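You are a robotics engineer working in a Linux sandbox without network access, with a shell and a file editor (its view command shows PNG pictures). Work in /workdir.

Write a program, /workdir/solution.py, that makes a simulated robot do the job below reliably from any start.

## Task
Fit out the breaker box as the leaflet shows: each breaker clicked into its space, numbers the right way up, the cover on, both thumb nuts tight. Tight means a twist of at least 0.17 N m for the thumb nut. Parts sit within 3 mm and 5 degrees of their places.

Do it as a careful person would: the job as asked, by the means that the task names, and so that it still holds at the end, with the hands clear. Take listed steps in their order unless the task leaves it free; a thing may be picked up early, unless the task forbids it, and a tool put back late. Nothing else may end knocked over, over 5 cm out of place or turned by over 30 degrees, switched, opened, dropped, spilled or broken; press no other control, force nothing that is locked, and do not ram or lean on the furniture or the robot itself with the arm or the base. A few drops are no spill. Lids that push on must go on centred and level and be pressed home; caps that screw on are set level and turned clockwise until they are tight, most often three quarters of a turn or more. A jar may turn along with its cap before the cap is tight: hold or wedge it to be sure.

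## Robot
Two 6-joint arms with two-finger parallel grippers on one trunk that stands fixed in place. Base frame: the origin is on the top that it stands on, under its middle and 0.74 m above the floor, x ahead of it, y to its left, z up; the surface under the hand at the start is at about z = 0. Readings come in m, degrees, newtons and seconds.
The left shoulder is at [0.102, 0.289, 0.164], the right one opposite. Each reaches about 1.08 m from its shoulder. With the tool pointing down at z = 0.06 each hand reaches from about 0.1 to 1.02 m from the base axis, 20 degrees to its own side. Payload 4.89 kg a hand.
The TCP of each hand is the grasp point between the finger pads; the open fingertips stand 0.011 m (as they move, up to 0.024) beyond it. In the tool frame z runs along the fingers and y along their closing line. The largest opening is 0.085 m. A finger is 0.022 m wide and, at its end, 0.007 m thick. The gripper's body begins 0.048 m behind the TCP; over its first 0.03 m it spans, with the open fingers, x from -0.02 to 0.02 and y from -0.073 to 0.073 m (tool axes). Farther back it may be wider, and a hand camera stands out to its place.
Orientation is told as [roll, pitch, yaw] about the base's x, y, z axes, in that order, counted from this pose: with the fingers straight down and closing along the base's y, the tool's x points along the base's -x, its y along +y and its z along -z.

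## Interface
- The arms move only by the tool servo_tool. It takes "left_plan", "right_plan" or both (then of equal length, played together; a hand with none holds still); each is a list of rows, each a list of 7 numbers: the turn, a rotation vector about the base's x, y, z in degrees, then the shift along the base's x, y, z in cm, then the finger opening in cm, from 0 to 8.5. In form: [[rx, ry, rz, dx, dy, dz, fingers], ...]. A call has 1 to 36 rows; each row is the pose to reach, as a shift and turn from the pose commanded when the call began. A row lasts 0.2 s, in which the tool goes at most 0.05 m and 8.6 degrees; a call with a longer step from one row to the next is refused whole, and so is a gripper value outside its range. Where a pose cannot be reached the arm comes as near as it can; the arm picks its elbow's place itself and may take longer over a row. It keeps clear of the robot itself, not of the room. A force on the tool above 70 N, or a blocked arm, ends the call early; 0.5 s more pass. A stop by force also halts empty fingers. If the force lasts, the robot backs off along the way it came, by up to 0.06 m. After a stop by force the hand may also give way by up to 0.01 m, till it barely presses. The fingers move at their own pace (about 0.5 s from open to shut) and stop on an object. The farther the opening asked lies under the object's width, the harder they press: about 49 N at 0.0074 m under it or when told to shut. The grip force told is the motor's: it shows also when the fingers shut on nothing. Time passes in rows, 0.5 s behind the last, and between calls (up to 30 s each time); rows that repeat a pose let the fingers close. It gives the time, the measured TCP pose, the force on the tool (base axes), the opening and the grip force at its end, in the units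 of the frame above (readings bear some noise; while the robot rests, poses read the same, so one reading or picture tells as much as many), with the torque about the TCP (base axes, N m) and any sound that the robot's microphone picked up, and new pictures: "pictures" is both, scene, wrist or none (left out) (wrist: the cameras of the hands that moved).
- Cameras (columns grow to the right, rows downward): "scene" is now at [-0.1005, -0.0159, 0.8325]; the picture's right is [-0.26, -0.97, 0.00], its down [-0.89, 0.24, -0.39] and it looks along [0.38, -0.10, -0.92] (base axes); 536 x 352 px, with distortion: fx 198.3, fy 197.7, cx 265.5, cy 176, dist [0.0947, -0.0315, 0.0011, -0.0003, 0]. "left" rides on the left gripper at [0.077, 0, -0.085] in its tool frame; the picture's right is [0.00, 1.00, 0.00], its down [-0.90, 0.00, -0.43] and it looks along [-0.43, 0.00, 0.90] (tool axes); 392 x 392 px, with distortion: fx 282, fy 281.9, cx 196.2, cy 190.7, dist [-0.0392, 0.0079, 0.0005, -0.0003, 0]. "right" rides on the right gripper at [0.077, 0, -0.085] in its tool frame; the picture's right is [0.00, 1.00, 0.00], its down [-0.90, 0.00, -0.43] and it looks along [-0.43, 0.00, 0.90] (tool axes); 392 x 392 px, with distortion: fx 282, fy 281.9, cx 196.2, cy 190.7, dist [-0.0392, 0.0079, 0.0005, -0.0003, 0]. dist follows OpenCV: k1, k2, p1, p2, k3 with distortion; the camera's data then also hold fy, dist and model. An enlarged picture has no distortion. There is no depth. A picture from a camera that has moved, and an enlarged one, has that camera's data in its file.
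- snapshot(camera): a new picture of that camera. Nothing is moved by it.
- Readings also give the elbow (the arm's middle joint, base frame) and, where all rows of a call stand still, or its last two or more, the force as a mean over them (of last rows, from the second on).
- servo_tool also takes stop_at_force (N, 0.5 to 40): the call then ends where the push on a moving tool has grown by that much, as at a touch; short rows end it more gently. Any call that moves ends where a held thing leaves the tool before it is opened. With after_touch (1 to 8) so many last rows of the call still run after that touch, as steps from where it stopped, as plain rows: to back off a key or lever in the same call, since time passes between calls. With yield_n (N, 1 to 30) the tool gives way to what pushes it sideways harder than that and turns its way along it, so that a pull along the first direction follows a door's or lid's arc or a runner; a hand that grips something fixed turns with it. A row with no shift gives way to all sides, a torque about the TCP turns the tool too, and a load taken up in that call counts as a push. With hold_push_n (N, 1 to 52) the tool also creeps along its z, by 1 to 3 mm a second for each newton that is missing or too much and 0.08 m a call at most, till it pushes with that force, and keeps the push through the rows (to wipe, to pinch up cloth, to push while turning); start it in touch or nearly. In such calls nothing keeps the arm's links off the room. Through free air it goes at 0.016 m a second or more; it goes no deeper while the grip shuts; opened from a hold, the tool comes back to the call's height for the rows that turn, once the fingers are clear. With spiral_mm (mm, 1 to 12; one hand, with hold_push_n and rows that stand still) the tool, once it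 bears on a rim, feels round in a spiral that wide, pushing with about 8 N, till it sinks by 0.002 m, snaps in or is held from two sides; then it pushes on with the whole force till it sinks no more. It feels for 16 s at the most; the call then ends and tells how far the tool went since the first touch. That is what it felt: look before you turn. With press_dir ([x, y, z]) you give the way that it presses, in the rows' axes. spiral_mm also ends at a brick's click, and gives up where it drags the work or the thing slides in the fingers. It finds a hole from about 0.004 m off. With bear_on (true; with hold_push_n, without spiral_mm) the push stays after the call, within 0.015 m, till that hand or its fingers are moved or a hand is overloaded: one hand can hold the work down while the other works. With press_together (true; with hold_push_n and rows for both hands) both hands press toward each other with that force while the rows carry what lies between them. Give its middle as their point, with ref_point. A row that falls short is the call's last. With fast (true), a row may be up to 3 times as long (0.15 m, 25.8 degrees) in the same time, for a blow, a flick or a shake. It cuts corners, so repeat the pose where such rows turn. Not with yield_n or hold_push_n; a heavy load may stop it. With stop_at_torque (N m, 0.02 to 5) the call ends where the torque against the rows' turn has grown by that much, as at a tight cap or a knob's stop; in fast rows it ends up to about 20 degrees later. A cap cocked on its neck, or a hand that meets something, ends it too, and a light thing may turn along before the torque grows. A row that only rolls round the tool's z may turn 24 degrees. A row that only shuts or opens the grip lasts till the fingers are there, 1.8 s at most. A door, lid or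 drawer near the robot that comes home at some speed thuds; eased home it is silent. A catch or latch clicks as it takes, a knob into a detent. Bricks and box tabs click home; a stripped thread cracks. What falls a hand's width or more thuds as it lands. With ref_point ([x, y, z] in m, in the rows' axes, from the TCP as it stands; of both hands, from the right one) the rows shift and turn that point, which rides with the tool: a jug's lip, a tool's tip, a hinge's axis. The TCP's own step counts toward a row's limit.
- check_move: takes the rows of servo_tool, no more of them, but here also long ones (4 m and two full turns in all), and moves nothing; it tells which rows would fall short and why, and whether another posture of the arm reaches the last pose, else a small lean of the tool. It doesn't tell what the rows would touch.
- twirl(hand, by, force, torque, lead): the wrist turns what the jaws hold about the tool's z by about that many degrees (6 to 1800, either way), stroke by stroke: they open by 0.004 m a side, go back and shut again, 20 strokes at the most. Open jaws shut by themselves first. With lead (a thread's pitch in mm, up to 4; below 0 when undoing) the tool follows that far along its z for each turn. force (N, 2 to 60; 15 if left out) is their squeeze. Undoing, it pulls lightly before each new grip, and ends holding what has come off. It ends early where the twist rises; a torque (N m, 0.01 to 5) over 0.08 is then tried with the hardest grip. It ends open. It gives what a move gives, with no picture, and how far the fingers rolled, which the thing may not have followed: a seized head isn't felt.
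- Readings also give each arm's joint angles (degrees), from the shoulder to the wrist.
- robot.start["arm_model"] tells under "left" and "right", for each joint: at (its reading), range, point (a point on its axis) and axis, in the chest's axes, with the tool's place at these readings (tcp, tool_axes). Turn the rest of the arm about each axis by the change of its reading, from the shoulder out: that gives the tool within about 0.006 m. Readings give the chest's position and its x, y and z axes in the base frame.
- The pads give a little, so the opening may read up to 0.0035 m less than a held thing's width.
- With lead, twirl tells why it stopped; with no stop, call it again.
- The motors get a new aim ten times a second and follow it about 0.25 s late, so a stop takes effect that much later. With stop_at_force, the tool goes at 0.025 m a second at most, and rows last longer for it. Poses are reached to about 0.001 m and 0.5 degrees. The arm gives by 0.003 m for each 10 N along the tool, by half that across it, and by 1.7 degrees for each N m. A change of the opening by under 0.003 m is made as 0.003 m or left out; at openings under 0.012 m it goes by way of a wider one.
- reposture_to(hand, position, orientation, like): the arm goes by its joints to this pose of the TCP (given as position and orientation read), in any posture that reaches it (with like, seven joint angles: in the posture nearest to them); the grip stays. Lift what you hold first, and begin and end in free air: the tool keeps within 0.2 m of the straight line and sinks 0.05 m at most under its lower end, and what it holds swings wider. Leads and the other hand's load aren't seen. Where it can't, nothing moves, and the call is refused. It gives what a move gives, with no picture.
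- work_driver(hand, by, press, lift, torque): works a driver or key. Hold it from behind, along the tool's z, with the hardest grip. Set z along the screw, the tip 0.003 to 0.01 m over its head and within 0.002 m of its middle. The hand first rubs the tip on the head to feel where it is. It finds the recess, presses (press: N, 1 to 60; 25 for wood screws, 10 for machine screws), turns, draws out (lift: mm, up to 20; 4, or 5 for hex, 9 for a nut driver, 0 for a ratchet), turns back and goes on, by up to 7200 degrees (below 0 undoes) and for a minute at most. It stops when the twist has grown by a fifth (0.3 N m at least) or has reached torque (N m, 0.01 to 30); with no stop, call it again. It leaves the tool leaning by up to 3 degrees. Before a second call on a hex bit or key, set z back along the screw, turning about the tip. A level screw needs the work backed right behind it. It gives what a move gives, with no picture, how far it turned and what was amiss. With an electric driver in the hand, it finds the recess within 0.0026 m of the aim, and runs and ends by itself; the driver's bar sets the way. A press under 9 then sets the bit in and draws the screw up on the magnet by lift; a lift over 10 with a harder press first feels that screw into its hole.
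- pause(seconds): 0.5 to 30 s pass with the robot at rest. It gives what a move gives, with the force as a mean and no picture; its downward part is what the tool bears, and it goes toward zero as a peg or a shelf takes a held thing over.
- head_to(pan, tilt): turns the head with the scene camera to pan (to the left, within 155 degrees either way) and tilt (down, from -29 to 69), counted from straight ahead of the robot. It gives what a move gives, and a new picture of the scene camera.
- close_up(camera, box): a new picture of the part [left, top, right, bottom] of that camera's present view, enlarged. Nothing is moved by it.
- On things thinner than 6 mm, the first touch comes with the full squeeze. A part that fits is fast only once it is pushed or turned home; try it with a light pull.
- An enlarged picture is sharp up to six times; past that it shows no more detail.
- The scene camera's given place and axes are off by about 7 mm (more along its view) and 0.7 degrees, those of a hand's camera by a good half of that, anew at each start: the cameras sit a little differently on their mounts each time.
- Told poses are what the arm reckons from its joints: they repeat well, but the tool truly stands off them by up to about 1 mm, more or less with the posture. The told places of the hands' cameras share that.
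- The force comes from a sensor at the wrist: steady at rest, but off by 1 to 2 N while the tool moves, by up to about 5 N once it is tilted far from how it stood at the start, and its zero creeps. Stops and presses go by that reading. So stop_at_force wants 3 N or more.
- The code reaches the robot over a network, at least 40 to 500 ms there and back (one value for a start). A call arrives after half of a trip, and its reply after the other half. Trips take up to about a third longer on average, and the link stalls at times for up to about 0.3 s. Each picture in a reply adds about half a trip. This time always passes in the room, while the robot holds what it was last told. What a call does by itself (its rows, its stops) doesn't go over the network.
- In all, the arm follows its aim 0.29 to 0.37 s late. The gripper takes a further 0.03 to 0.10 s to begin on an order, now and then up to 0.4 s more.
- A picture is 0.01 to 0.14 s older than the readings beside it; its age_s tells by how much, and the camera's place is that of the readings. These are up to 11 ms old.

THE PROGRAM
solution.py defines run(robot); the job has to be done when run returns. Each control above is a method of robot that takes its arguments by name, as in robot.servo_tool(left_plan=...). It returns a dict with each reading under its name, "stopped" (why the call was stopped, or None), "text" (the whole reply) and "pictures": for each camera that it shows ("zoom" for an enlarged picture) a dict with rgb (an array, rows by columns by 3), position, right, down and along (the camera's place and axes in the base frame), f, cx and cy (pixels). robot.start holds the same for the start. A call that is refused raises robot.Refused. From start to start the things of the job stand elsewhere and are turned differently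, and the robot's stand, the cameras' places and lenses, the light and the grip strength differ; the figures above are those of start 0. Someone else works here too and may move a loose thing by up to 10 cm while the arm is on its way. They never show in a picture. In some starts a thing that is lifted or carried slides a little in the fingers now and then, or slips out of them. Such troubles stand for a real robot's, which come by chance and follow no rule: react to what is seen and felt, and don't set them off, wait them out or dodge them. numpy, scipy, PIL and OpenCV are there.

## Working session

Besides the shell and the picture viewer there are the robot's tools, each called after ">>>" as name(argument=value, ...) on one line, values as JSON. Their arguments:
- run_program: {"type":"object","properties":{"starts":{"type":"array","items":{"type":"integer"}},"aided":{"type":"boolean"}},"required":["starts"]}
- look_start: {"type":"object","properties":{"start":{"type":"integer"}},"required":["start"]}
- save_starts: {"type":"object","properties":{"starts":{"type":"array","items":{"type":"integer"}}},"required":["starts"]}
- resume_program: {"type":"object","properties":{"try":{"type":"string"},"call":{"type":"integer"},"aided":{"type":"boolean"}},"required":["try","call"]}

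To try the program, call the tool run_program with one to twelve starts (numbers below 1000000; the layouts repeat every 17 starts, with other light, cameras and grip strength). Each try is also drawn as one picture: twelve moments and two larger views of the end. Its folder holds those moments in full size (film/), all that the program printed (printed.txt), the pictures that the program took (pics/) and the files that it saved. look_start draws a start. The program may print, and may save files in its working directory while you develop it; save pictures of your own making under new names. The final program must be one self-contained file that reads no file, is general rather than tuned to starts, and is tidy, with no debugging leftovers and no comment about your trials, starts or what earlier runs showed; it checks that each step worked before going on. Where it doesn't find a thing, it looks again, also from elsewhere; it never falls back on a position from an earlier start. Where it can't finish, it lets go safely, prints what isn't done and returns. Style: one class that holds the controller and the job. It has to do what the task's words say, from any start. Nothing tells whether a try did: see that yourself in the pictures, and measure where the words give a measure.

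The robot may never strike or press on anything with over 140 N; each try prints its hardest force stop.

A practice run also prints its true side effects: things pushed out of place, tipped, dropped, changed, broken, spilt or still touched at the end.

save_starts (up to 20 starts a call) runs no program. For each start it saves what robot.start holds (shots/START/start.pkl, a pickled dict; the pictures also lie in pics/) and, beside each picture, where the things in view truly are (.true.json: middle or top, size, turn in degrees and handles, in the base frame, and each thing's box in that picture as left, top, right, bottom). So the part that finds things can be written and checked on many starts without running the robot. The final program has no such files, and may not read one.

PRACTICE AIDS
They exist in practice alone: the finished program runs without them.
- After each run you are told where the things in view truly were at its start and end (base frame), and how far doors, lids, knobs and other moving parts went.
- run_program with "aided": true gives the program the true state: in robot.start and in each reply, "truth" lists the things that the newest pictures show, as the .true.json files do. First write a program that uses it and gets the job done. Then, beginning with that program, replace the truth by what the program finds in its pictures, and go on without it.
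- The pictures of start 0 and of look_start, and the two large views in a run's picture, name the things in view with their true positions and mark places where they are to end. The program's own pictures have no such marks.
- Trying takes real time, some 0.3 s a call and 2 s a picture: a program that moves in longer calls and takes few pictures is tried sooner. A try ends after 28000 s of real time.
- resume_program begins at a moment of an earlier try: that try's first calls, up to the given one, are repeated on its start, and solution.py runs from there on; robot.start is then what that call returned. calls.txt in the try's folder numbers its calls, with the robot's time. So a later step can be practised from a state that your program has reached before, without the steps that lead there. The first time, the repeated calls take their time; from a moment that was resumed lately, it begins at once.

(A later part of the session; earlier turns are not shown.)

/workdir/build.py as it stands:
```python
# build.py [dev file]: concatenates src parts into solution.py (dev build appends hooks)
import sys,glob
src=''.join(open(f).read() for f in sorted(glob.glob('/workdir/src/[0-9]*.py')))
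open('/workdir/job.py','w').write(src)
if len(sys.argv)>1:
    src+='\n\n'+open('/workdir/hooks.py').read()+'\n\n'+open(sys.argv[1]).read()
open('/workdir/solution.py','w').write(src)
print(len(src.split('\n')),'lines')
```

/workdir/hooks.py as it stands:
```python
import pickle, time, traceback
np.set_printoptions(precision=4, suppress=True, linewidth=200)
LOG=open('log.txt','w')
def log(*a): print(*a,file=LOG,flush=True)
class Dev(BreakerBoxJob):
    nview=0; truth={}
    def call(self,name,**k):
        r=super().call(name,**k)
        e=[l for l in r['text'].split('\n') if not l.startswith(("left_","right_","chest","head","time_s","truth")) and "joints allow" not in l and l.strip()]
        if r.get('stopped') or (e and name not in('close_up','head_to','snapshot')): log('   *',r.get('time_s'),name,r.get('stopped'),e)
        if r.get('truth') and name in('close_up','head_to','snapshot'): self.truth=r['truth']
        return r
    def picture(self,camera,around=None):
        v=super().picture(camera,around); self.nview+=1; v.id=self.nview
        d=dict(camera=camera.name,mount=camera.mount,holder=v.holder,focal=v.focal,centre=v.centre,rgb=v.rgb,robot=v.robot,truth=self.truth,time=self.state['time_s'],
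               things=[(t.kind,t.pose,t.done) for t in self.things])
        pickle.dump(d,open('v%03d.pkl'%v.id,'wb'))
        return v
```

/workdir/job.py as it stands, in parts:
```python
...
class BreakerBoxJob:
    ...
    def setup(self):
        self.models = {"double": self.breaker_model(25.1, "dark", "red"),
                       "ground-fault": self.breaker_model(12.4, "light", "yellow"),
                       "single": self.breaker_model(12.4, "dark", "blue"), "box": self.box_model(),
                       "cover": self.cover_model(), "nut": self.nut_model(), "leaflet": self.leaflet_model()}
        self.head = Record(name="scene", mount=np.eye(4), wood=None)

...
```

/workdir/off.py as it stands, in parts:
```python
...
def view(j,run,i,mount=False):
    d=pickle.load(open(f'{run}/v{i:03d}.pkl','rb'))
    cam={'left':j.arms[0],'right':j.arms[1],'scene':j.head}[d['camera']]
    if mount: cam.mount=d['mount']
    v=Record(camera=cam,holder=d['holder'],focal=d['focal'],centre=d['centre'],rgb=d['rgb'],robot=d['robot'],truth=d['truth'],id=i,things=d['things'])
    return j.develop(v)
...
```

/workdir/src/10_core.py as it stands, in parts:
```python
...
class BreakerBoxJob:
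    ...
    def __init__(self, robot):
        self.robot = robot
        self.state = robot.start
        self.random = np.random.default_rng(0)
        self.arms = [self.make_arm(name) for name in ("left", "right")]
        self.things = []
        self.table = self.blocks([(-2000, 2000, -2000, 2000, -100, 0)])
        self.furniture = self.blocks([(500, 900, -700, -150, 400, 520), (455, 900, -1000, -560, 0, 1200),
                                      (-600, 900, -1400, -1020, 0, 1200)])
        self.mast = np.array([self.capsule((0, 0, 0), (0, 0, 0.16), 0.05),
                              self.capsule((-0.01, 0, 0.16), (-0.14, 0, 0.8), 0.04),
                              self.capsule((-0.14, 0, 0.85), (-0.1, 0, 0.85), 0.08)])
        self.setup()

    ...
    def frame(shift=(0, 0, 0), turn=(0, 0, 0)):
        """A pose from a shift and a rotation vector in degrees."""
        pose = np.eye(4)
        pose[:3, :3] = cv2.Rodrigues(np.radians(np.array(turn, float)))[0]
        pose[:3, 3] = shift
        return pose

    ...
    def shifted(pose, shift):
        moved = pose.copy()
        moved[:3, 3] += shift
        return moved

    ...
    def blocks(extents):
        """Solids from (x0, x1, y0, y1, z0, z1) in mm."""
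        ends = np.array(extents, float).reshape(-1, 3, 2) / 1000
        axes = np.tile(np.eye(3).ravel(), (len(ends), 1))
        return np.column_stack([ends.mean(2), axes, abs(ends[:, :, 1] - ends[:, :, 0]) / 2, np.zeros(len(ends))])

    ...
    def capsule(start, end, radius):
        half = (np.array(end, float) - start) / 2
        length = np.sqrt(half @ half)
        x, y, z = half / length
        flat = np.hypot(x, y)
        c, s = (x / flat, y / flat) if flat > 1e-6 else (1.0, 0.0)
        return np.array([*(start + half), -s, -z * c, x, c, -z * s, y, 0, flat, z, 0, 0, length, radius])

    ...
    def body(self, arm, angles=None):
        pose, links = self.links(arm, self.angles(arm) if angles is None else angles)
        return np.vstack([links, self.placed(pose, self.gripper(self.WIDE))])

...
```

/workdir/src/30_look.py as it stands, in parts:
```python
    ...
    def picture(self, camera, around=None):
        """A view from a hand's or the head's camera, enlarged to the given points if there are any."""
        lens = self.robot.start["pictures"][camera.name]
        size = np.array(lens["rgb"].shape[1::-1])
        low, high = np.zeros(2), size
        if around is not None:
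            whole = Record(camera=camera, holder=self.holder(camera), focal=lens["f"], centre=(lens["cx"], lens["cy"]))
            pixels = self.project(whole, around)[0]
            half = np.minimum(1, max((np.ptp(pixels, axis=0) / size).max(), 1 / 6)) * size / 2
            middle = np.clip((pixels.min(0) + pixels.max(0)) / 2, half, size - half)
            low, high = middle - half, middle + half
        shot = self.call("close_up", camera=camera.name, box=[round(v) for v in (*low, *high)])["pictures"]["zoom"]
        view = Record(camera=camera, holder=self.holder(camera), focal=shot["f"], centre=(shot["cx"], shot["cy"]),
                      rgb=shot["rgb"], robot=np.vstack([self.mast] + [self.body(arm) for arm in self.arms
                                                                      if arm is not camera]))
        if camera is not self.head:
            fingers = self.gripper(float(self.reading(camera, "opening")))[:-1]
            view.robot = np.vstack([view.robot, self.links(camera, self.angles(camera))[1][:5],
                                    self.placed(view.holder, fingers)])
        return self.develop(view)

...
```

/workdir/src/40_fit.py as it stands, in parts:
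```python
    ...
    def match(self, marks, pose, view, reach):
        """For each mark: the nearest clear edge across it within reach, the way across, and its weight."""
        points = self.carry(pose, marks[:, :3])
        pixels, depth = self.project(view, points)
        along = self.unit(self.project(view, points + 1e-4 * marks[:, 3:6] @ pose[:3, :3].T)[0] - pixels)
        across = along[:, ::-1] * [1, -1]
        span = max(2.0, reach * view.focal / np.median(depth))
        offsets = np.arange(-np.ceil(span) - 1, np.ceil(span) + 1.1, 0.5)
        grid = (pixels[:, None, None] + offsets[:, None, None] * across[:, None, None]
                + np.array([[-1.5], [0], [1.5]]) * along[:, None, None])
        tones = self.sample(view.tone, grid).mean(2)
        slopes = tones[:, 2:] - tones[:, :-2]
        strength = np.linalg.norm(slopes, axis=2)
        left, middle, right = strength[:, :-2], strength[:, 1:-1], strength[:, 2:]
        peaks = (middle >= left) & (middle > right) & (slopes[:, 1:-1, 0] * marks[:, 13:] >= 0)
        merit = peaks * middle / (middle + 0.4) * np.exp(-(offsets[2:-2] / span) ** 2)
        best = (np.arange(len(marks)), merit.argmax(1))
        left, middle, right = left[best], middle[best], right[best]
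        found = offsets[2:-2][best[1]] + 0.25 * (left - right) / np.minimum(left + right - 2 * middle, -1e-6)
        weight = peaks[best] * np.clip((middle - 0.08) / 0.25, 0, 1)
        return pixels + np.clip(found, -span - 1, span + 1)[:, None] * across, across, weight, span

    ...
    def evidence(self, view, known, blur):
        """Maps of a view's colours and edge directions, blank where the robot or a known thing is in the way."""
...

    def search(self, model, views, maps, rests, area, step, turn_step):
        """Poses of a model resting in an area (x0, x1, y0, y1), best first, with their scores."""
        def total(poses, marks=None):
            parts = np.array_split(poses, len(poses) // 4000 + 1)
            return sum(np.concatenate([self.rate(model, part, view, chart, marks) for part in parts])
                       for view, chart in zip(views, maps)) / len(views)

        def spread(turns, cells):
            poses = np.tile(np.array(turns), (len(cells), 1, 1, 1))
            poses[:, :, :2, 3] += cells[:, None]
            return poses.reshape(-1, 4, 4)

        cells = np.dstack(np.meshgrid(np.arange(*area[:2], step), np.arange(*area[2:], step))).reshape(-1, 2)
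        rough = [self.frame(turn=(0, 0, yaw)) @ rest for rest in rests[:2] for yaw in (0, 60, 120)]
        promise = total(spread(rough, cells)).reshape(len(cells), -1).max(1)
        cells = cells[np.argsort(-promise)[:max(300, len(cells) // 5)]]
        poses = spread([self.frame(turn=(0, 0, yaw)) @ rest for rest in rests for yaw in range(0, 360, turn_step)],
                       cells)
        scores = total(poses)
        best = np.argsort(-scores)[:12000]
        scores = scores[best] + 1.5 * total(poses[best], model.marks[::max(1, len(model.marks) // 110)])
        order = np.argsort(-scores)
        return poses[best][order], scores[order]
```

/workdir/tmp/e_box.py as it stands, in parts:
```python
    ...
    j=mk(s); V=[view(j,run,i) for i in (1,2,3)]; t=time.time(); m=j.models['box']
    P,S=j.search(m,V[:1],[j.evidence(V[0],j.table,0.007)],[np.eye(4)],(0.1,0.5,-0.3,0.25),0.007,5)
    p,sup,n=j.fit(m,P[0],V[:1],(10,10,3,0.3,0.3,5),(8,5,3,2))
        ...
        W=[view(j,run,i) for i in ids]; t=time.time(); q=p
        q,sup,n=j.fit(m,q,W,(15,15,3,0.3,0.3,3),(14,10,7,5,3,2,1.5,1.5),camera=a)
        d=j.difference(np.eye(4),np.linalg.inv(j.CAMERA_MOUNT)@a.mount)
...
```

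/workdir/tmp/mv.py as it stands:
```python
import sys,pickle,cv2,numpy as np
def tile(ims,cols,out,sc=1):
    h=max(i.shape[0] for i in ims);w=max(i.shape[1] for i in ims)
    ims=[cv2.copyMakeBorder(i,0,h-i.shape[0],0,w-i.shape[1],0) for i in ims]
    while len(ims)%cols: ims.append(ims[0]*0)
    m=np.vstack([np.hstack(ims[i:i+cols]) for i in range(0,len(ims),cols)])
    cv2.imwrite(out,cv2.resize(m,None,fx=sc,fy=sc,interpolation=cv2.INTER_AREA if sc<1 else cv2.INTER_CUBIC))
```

View /workdir/tmp/m.png

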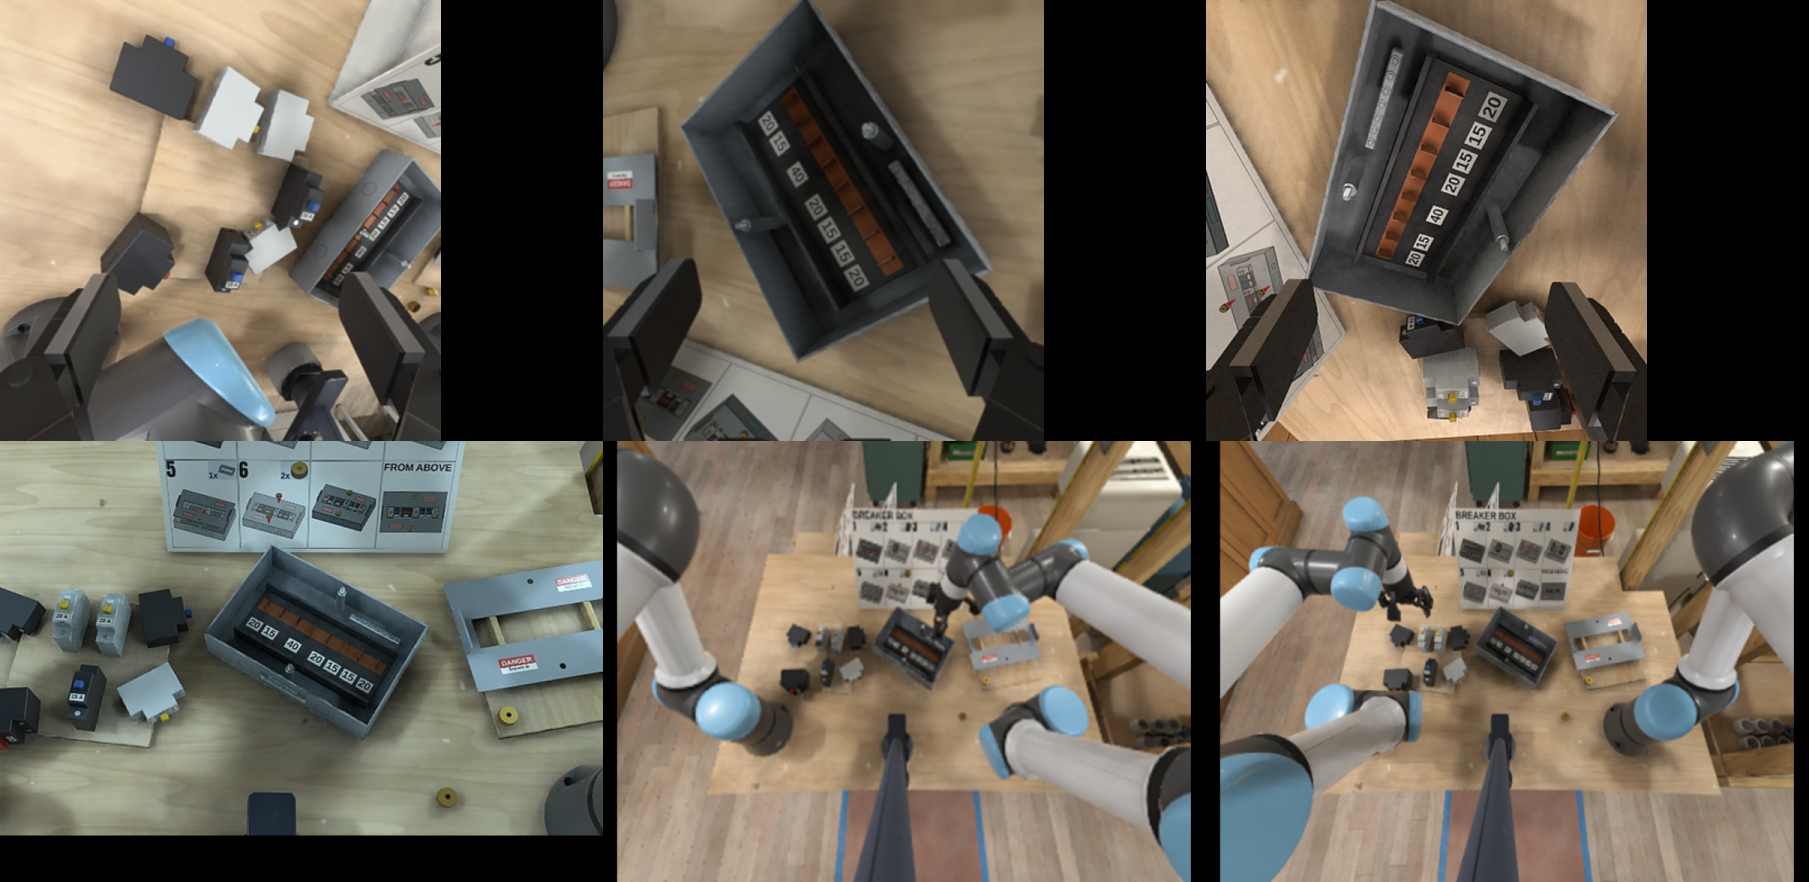

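```bash
cd /workdir; python - <<'E'
s=open('/workdir/src/10_core.py').read()
old=s[s.index("        self.mast = "):s.index("        self.setup()")]
new='''        self.mast = np.array([self.capsule((0, 0, 0), (0, 0, 0.12), 0.05), *self.blocks([(-40, 60, -25, 25, 90, 170)]),
                              self.capsule((-0.03, 0, 0.16), (-0.15, 0, 0.72), 0.035),
                              self.capsule((-0.15, 0, 0.76), (-0.12, 0, 0.87), 0.08)])
'''
s=s.replace(old,new); open('/workdir/src/10_core.py','w').write(s)
s=open('/workdir/src/30_look.py').read()
s=s.replace("np.vstack([self.mast] + [self.body(arm) for arm in self.arms\n                                                                      if arm is not camera]))","np.vstack([self.mast[:-1]] + [self.body(arm) for arm in self.arms\n                                                                           if arm is not camera]))")
open('/workdir/src/30_look.py','w').write(s)
s=open('off.py').read()
s=s.replace("    v=Record(camera","    if len(d['robot']) in (43,39): d['robot']=np.vstack([j.mast[:-1],d['robot'][3:]]) if d['robot'][2,2]>0.8 else d['robot']\n    v=Record(camera").replace("if len(d['robot']) in (43,39): ","")
open('off.py','w').write(s)
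E
python build.py; python tmp/e_box.py
```

```text
773 lines
0 S 0.64 alt 0.59 sup 0.39 err [207.543  63.777] -2.9 t 0.8
     right sup 0.32 n 793 err [207.967  61.199 -14.482] tilt [1.393 0.216] yaw -1.94 mount [ 2.034 -5.046  2.133] [-1.118 -0.714 -0.165] t 0.1
     left sup 0.31 n 583 err [222.249  51.029 -20.085] tilt [1.601 0.006] yaw -3.15 mount [-2.696 -7.66  -9.602] [-0.761  2.009  1.377] t 0.1
1 S 1.58 alt 0.98 sup 0.87 err [-6.764 -1.511] -0.6 t 0.8
     right sup 0.82 n 2377 err [-0.004 -0.133  0.623] tilt [ 0.201 -0.194] yaw -0.69 mount [-1.197 -1.079 -0.915] [-0.634  0.002 -0.008] t 0.2
     left sup 0.88 n 2304 err [-0.256 -0.312  0.599] tilt [0.11  0.062] yaw -0.31 mount [3.899 4.76  6.619] [ 0.015 -0.189 -0.127] t 0.2
2 S 0.81 alt 0.49 sup 0.53 err [6.768 5.969] 1.3 t 0.6
     right sup 0.70 n 2260 err [1.556 0.749 4.429] tilt [0.791 0.839] yaw 0.75 mount [ 2.026 -2.867 -2.809] [-0.978 -0.118 -0.454] t 0.2
     left sup 0.90 n 2233 err [0.341 0.287 1.028] tilt [-0.083 -0.072] yaw 0.22 mount [-2.584  0.618  2.279] [-0.6    0.027  0.244] t 0.2
3 S 0.57 alt 0.48 sup 0.28 err [-45.47   30.988] 2.4 t 0.7
     right sup 0.57 n 1927 err [-44.514  32.472   1.579] tilt [-0.171  0.009] yaw -0.17 mount [-0.215 -1.225 -2.736] [ 0.026  0.187 -0.292] t 0.2
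     left sup 0.54 n 2038 err [-44.633  31.874   1.191] tilt [-0.228  0.06 ] yaw 0.14 mount [ 1.234 -0.685  3.132] [-0.223 -0.065 -0.367] t 0.2
5 S 0.94 alt 0.81 sup 0.53 err [22.894 39.594] -0.3 t 0.7
     right sup 0.51 n 2173 err [22.073 39.678  1.296] tilt [ 0.527 -0.286] yaw 0.95 mount [-2.375 -0.569  6.213] [ 0.27   0.172 -0.975] t 0.2
     left sup 0.46 n 2075 err [25.212 40.027 -3.497] tilt [-0.335 -0.274] yaw -0.58 mount [ 4.716 -2.385  0.767] [-0.654 -0.48   0.772] t 0.2
6 S 1.71 alt 1.10 sup 0.77 err [  6.179 -11.369] -0.6 t 0.7
     right sup 0.53 n 2287 err [ 3.487 -6.219 -9.262] tilt [ 0.077 -0.035] yaw 0.36 mount [ 2.18  -5.299  3.987] [-0.869 -0.667 -0.861] t 0.2
     left sup 0.41 n 1903 err [  5.122 -10.088 -11.823] tilt [-0.811  1.91 ] yaw -2.10 mount [-15.272   0.642   0.089] [0.074 2.713 1.744] t 0.2
7 S 0.63 alt 0.48 sup 0.42 err [50.594 39.225] -0.6 t 0.7
     right sup 0.49 n 2085 err [54.192 32.904  0.281] tilt [-0.13   0.052] yaw 0.27 mount [ 1.923 -2.288  5.666] [-0.409 -0.165 -0.808] t 0.2
     left sup 0.47 n 1920 err [53.59  33.375  0.116] tilt [-0.802  1.251] yaw 0.67 mount [-3.935  1.071  1.961] [ 0.713  1.54  -0.64 ] t 0.2
9 S 0.75 alt 0.57 sup 0.40 err [ 47.798 -27.556] -1.8 t 0.7
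     right sup 0.47 n 2135 err [ 49.181 -22.519   1.112] tilt [-0.443 -0.763] yaw 0.38 mount [ 1.393 -1.629 -1.05 ] [-0.005 -0.665 -0.354] t 0.2
     left sup 0.51 n 1984 err [ 47.173 -22.848  -1.875] tilt [-0.183 -0.752] yaw -0.39 mount [-1.765  0.23  -2.355] [-0.477  0.461 -0.035] t 0.2
10 S 0.83 alt 0.68 sup 0.55 err [28.217  4.919] -1.2 t 0.6
     right sup 0.55 n 2253 err [25.977  7.723  0.478] tilt [-0.221  0.025] yaw -0.54 mount [ 0.424 -2.943  2.448] [-0.165  0.304 -0.06 ] t 0.2
     left sup 0.60 n 2014 err [26.213  7.557 -1.646] tilt [ 0.22  -0.147] yaw -1.61 mount [-1.981  5.1    2.3  ] [0.59  0.152 1.568] t 0.2
12 S 0.96 alt 0.69 sup 0.55 err [ 36.287 -18.099] 0.6 t 0.7
     right sup 0.56 n 2113 err [ 37.319 -11.197  -0.097] tilt [0.191 0.113] yaw 0.84 mount [-3.303  0.616  5.277] [-0.273  0.28  -0.239] t 0.2
     left sup 0.58 n 2101 err [ 36.229 -11.157  -0.862] tilt [-0.007 -0.705] yaw 0.71 mount [-2.155 -3.718  3.049] [-0.363  0.716 -0.36 ] t 0.2
13 S 1.76 alt 1.26 sup 0.79 err [-2.421 -2.487] 0.6 t 0.6
     right sup 0.89 n 2252 err [ 0.288 -0.65   0.841] tilt [-0.177  0.142] yaw 0.88 mount [-2.515  2.557  6.682] [-0.49   0.333 -0.4  ] t 0.2
     left sup 0.91 n 2240 err [-0.211  0.236  0.857] tilt [ 0.096 -0.122] yaw 0.43 mount [ 4.576  2.514 -5.828] [-0.54   0.008 -0.229] t 0.2
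```

View /workdir/tmp/m.png

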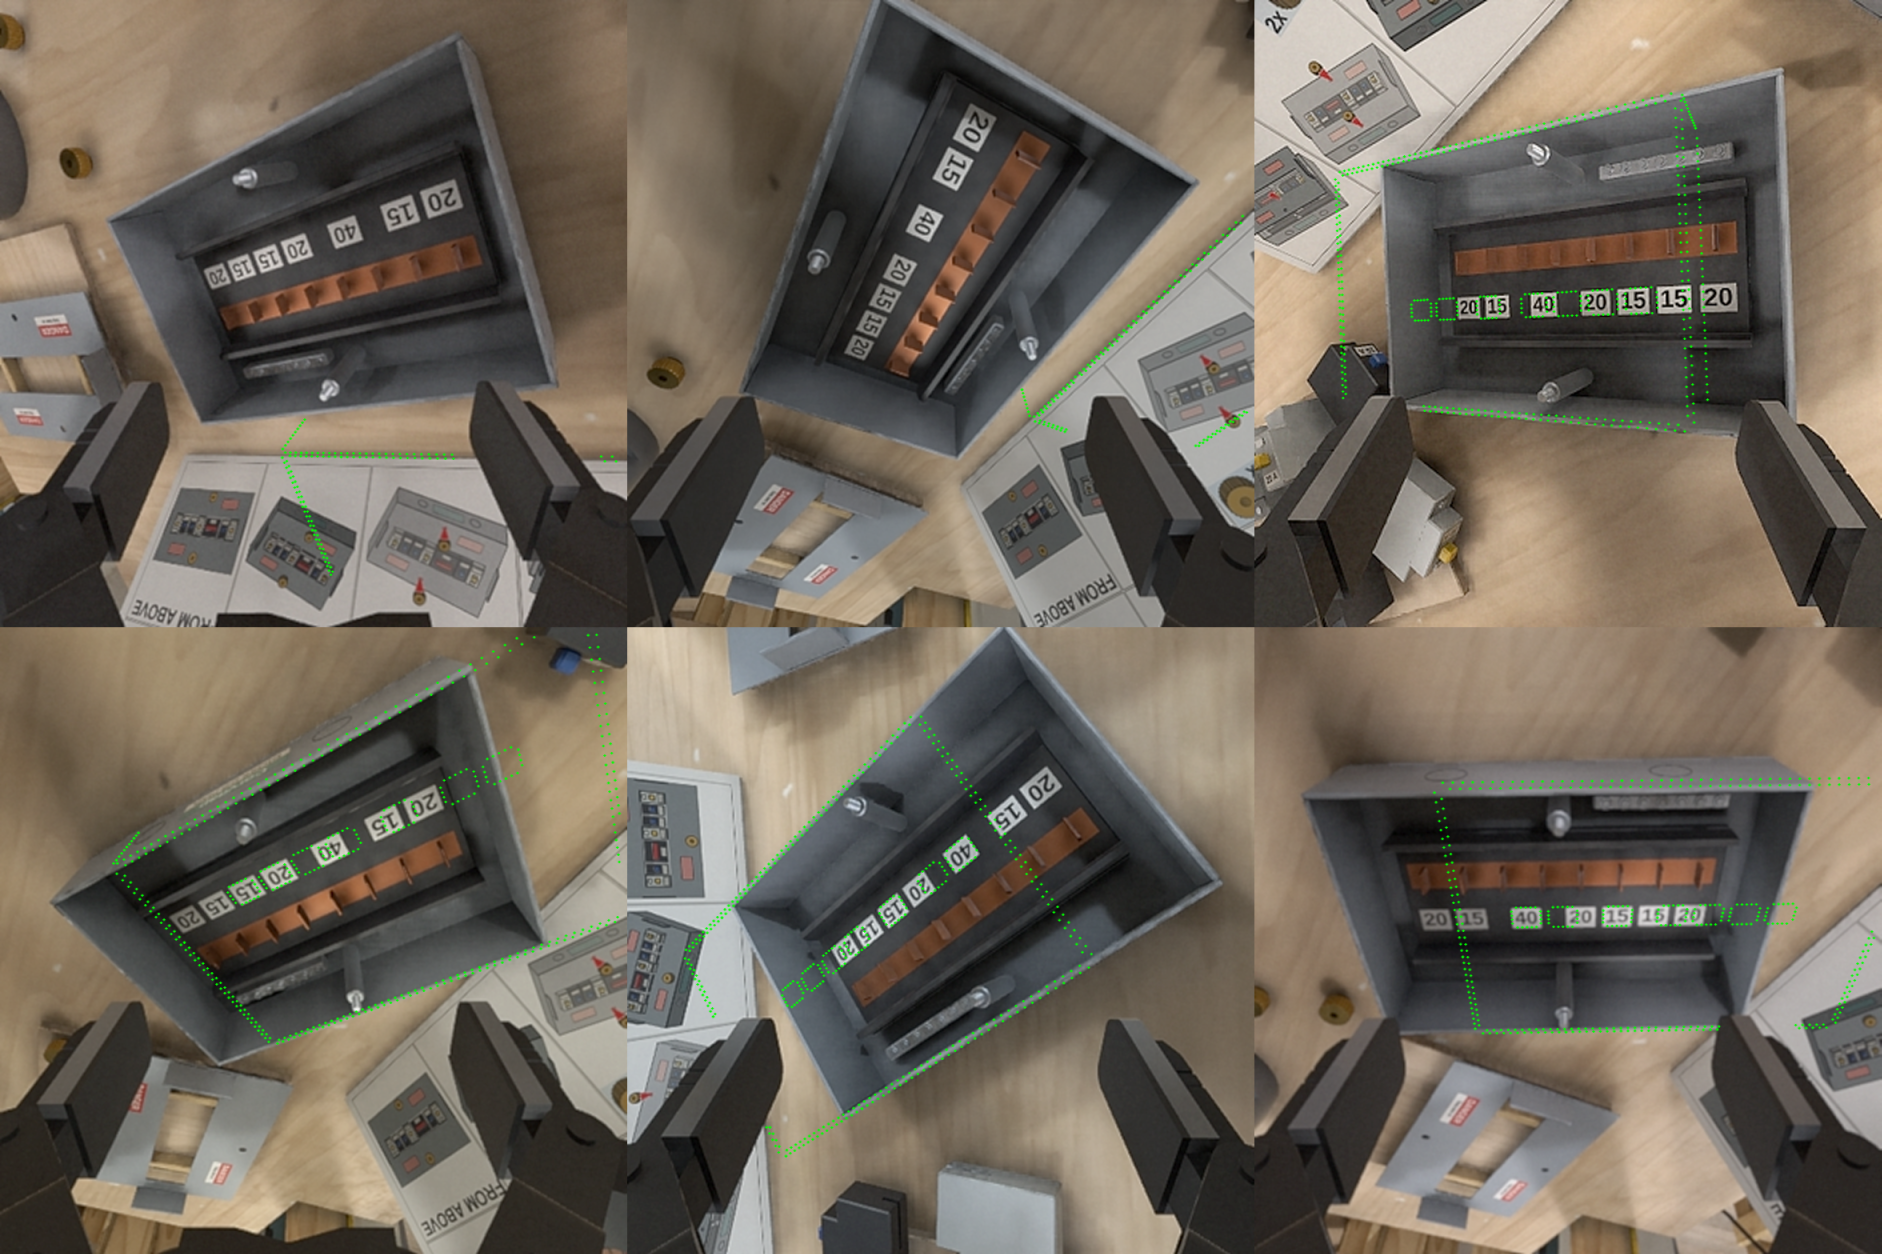

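```bash
cd /workdir; python - <<'E'
s=open('/workdir/src/40_fit.py').read()
old=s[s.index("        cells = np.dstack(np.meshgrid(np.arange(*area"):s.index("        scores = total(poses)\n")]
new='''        cells = np.dstack(np.meshgrid(np.arange(*area[:2], step), np.arange(*area[2:], step))).reshape(-1, 2)
        turns = [self.frame(turn=(0, 0, yaw)) @ rest for rest in rests for yaw in yaws]
        if len(cells) * len(turns) > 400000:
            promise = total(spread(turns[::len(turns) // 8 + 1], cells)).reshape(len(cells), -1).max(1)
            cells = cells[np.argsort(-promise)[:400000 // len(turns)]]
        poses = spread(turns, cells)
'''
s=s.replace(old,new).replace("area, step, turn_step):","area, step, yaws):").replace("middle / (middle + 0.4)","middle / (middle + 0.2 * span)")
open('/workdir/src/40_fit.py','w').write(s)
s=open('tmp/e_box.py').read()
s=s.replace("0.007,5)","0.007,range(0,360,5))")
s=s.replace("q=p\n","q=p\n        P,S=j.search(m,W,[j.evidence(w,j.table,0.008) for w in W],[j.shifted(p,-p[:3,3])],p[[0,0,1,1],3]+[-.025,.025,-.025,.025],0.003,range(-4,5,2)); q=P[0]\n")
s=s.replace("(14,10,7,5,3,2,1.5,1.5)","(11,9,7,5,4,3,2,1.5,1.5)")
open('tmp/e_box.py','w').write(s)
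E
python build.py; python tmp/e_box.py
```

```text
773 lines
0 S 1.58 alt 1.15 sup 0.90 err [ 3.129 -5.144] 0.8 t 1.7
     right sup 0.89 n 2383 err [-0.018 -0.327  0.995] tilt [-0.012  0.031] yaw 0.48 mount [-0.968  0.155 -2.178] [ 0.003 -0.177  0.257] t 1.0
     left sup 0.90 n 2293 err [-0.111 -0.079  0.975] tilt [-0.112  0.02 ] yaw 0.41 mount [ 3.78  -2.102  6.155] [-0.126  0.381 -0.107] t 1.0
1 S 1.58 alt 0.98 sup 0.88 err [-6.764 -1.493] -0.6 t 1.1
     right sup 0.82 n 2378 err [-0.004 -0.137  0.675] tilt [ 0.192 -0.193] yaw -0.70 mount [-1.151 -1.073 -0.944] [-0.635 -0.008 -0.009] t 1.1
     left sup 0.88 n 2289 err [-0.253 -0.313  0.67 ] tilt [0.097 0.052] yaw -0.32 mount [3.928 4.858 6.572] [ 0.032 -0.196 -0.124] t 1.0
2 S 1.79 alt 1.17 sup 0.93 err [-5.028  3.802] 1.0 t 1.3
     right sup 0.91 n 2205 err [ 0.17  -0.245  1.306] tilt [0.047 0.116] yaw 0.40 mount [2.288 1.357 3.135] [-0.196 -0.228  0.031] t 1.0
     left sup 0.90 n 2234 err [0.347 0.275 1.024] tilt [-0.098 -0.055] yaw 0.21 mount [-2.549  0.61   2.277] [-0.601  0.019  0.26 ] t 1.1
3 S 1.72 alt 1.13 sup 0.83 err [-6.061 13.362] -0.3 t 1.5
     right sup 0.89 n 2336 err [-0.069 -0.046  1.301] tilt [-0.051  0.029] yaw 0.01 mount [-0.364 -0.955 -2.539] [ 0.121  0.205 -0.415] t 1.4
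     left sup 0.93 n 2251 err [-0.541 -0.079  1.635] tilt [-0.022 -0.009] yaw -0.32 mount [ 0.839 -0.736  2.443] [-0.269 -0.056  0.087] t 1.4
5 S 1.79 alt 1.11 sup 0.90 err [ 5.025 14.226] 0.0 t 1.7
     right sup 0.91 n 2218 err [0.355 0.813 0.429] tilt [-0.175 -0.046] yaw 0.47 mount [-0.995 -2.544  7.312] [ 0.1   -0.362 -0.588] t 1.4
     left sup 0.89 n 2316 err [0.476 0.459 0.655] tilt [ 0.027 -0.109] yaw -0.09 mount [ 3.554  1.513 -1.702] [-0.29   0.047  0.301] t 1.4
6 S 1.71 alt 1.10 sup 0.84 err [ 2.374 -9.236] -0.6 t 1.7
     right sup 0.93 n 2176 err [-0.91  -0.243  0.792] tilt [0.051 0.038] yaw -0.17 mount [ 1.977  3.426 -2.357] [-0.534  0.268  0.072] t 1.4
     left sup 0.91 n 2383 err [-0.153 -0.081  0.879] tilt [-0.09   0.036] yaw -0.73 mount [0.819 2.25  3.032] [ 0.063 -0.29   0.131] t 1.2
7 S 1.81 alt 1.22 sup 0.87 err [-6.648  5.288] -0.5 t 1.9
     right sup 0.90 n 2306 err [ 0.275 -0.047  0.755] tilt [ 0.069 -0.013] yaw -0.25 mount [-0.639 -2.427  4.672] [-0.434  0.201 -0.131] t 1.7
     left sup 0.86 n 2272 err [-0.155 -0.009  0.906] tilt [-0.072 -0.085] yaw -0.31 mount [ 2.533 -0.448  0.163] [0.411 0.3   0.273] t 1.3
9 S 1.84 alt 1.24 sup 0.82 err [-9.41   1.863] -0.0 t 1.2
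     right sup 0.87 n 2353 err [0.028 0.899 1.013] tilt [-0.048 -0.086] yaw 0.31 mount [-2.637 -1.73  -0.803] [ 0.017  0.074 -0.318] t 1.0
     left sup 0.91 n 2234 err [0.637 0.342 0.783] tilt [0.001 0.037] yaw 0.13 mount [-1.829  2.595 -6.466] [-0.145  0.42  -0.485] t 1.0
10 S 1.79 alt 1.06 sup 0.89 err [ 7.337 -1.512] -1.3 t 1.2
     right sup 0.89 n 2280 err [-0.286 -0.431  0.465] tilt [-0.064  0.036] yaw -0.38 mount [ 0.668 -2.973  2.339] [-0.155  0.285 -0.268] t 1.1
     left sup 0.92 n 2225 err [-0.322 -0.455  0.909] tilt [-0.061 -0.069] yaw -0.01 mount [0.225 5.524 0.237] [ 0.249 -0.152 -0.017] t 1.0
12 S 1.73 alt 1.19 sup 0.93 err [ 3.181 -8.055] 0.5 t 1.2
     right sup 0.89 n 2274 err [0.08  0.004 1.256] tilt [-0.093  0.188] yaw 0.78 mount [-2.689  2.021  4.014] [-0.109  0.225 -0.169] t 1.1
     left sup 0.91 n 2313 err [-0.044  0.114  0.412] tilt [0.001 0.046] yaw 0.33 mount [-0.389 -3.373  0.515] [-0.359  0.316 -0.002] t 1.1
13 S 1.76 alt 1.26 sup 0.91 err [-2.987 -2.412] 0.7 t 1.2
     right sup 0.89 n 2254 err [ 0.288 -0.652  0.851] tilt [-0.188  0.143] yaw 0.89 mount [-2.508  2.567  6.669] [-0.489  0.332 -0.41 ] t 1.1
     left sup 0.91 n 2240 err [-0.211  0.233  0.88 ] tilt [ 0.092 -0.121] yaw 0.44 mount [ 4.551  2.491 -5.849] [-0.545  0.012 -0.237] t 1.1
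```

```bash
cd /workdir && ls -la . src tmp runs | head -120 && wc -l src/*.py hooks.py off.py build.py
```

```text
.:
total 148
drwxr-xr-x  9 agent agent  4096 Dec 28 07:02 .
drwxr-xr-x 22 root  root   4096 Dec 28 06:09 ..
drwxr-xr-x  2 agent agent  4096 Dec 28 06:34 __pycache__
-rw-r--r--  1 agent agent   406 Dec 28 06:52 build.py
-rw-r--r--  1 agent agent  7060 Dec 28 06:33 dev.py
-rw-r--r--  1 agent agent  1097 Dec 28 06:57 hooks.py
-rw-r--r--  1 agent agent 44495 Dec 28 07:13 job.py
-rw-r--r--  1 agent agent   698 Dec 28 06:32 mont.py
-rw-r--r--  1 agent agent  1906 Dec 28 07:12 off.py
drwxr-xr-x  2 agent agent  4096 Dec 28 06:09 pics
drwxr-xr-x 32 agent agent  4096 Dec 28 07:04 runs
drwxr-xr-x 19 agent agent  4096 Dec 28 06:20 shots
-rw-r--r--  1 agent agent 44495 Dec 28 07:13 solution.py
drwxr-xr-x  2 agent agent  4096 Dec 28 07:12 src
drwxr-xr-x  3 agent agent  4096 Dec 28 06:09 start0
drwxr-xr-x  2 agent agent  4096 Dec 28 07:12 tmp

runs:
total 128
drwxr-xr-x 32 agent agent 4096 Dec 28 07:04 .
drwxr-xr-x  9 agent agent 4096 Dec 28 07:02 ..
drwxr-xr-x  3 agent agent 4096 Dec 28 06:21 002_start1
drwxr-xr-x  4 agent agent 4096 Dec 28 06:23 003_start0
drwxr-xr-x  4 agent agent 4096 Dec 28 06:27 004_start0
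drwxr-xr-x  4 agent agent 4096 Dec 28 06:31 005_start0
drwxr-xr-x  4 agent agent 4096 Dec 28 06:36 006_start0
drwxr-xr-x  4 agent agent 4096 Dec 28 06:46 007_start0
drwxr-xr-x  4 agent agent 4096 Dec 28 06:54 008_start0
drwxr-xr-x  4 agent agent 4096 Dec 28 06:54 008_start1
drwxr-xr-x  4 agent agent 4096 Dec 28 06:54 008_start2
drwxr-xr-x  4 agent agent 4096 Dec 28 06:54 008_start3
drwxr-xr-x  4 agent agent 4096 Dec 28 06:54 008_start4
drwxr-xr-x  4 agent agent 4096 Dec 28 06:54 008_start5
drwxr-xr-x  4 agent agent 4096 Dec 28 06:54 008_start6
drwxr-xr-x  4 agent agent 4096 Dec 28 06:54 008_start7
drwxr-xr-x  4 agent agent 4096 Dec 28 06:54 008_start8
drwxr-xr-x  4 agent agent 4096 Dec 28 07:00 009_start0
drwxr-xr-x  4 agent agent 4096 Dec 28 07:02 009_start4
drwxr-xr-x  4 agent agent 4096 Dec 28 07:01 009_start8
drwxr-xr-x  4 agent agent 4096 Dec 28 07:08 010_start0
drwxr-xr-x  4 agent agent 4096 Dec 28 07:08 010_start1
drwxr-xr-x  4 agent agent 4096 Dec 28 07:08 010_start10
drwxr-xr-x  4 agent agent 4096 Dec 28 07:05 010_start11
drwxr-xr-x  4 agent agent 4096 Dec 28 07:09 010_start12
drwxr-xr-x  4 agent agent 4096 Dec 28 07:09 010_start13
drwxr-xr-x  4 agent agent 4096 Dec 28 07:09 010_start2
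drwxr-xr-x  4 agent agent 4096 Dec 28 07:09 010_start3
drwxr-xr-x  4 agent agent 4096 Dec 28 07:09 010_start5
drwxr-xr-x  4 agent agent 4096 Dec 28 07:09 010_start6
drwxr-xr-x  4 agent agent 4096 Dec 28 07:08 010_start7
drwxr-xr-x  4 agent agent 4096 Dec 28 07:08 010_start9

src:
total 60
drwxr-xr-x 2 agent agent  4096 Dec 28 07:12 .
drwxr-xr-x 9 agent agent  4096 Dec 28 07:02 ..
-rw-r--r-- 1 agent agent 19303 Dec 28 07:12 10_core.py
-rw-r--r-- 1 agent agent  8216 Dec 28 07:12 20_models.py
-rw-r--r-- 1 agent agent  7310 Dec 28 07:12 30_look.py
-rw-r--r-- 1 agent agent  9666 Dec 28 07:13 40_fit.py

tmp:
total 18836
drwxr-xr-x 2 agent agent    4096 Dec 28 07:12 .
drwxr-xr-x 9 agent agent    4096 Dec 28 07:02 ..
-rw-r--r-- 1 agent agent 2336396 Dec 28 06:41 a.png
-rw-r--r-- 1 agent agent 1019994 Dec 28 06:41 b.png
-rw-r--r-- 1 agent agent    2306 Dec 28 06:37 ba.py
-rw-r--r-- 1 agent agent     849 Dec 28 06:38 boxfit.pkl
-rw-r--r-- 1 agent agent     702 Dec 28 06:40 brkfit.pkl
-rw-r--r-- 1 agent agent 2873326 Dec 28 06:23 c.png
-rw-r--r-- 1 agent agent    1478 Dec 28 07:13 e_box.py
-rw-r--r-- 1 agent agent     948 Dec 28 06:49 lay.py
-rw-r--r-- 1 agent agent     744 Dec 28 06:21 lst.py
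-rw-r--r-- 1 agent agent 3139250 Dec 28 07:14 m.png
-rw-r--r-- 1 agent agent 2824279 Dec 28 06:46 m2.png
-rw-r--r-- 1 agent agent    2831 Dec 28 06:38 mbox.py
-rw-r--r-- 1 agent agent    2104 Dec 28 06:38 mbox2.py
-rw-r--r-- 1 agent agent    2214 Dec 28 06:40 mbrk.py
-rw-r--r-- 1 agent agent    2603 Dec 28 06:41 mcov.py
-rw-r--r-- 1 agent agent    6273 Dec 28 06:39 meas.py
-rw-r--r-- 1 agent agent     438 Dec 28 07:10 mv.py
-rw-r--r-- 1 agent agent 3737720 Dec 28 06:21 scenes0.png
-rw-r--r-- 1 agent agent 3267075 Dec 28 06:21 scenes1.png
-rw-r--r-- 1 agent agent     676 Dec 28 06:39 t1.py
-rw-r--r-- 1 agent agent    1572 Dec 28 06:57 t_data.py
-rw-r--r-- 1 agent agent    1167 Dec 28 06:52 t_park.py
  369 src/10_core.py
  135 src/20_models.py
  122 src/30_look.py
  146 src/40_fit.py
   18 hooks.py
   31 off.py
    8 build.py
  829 total
```

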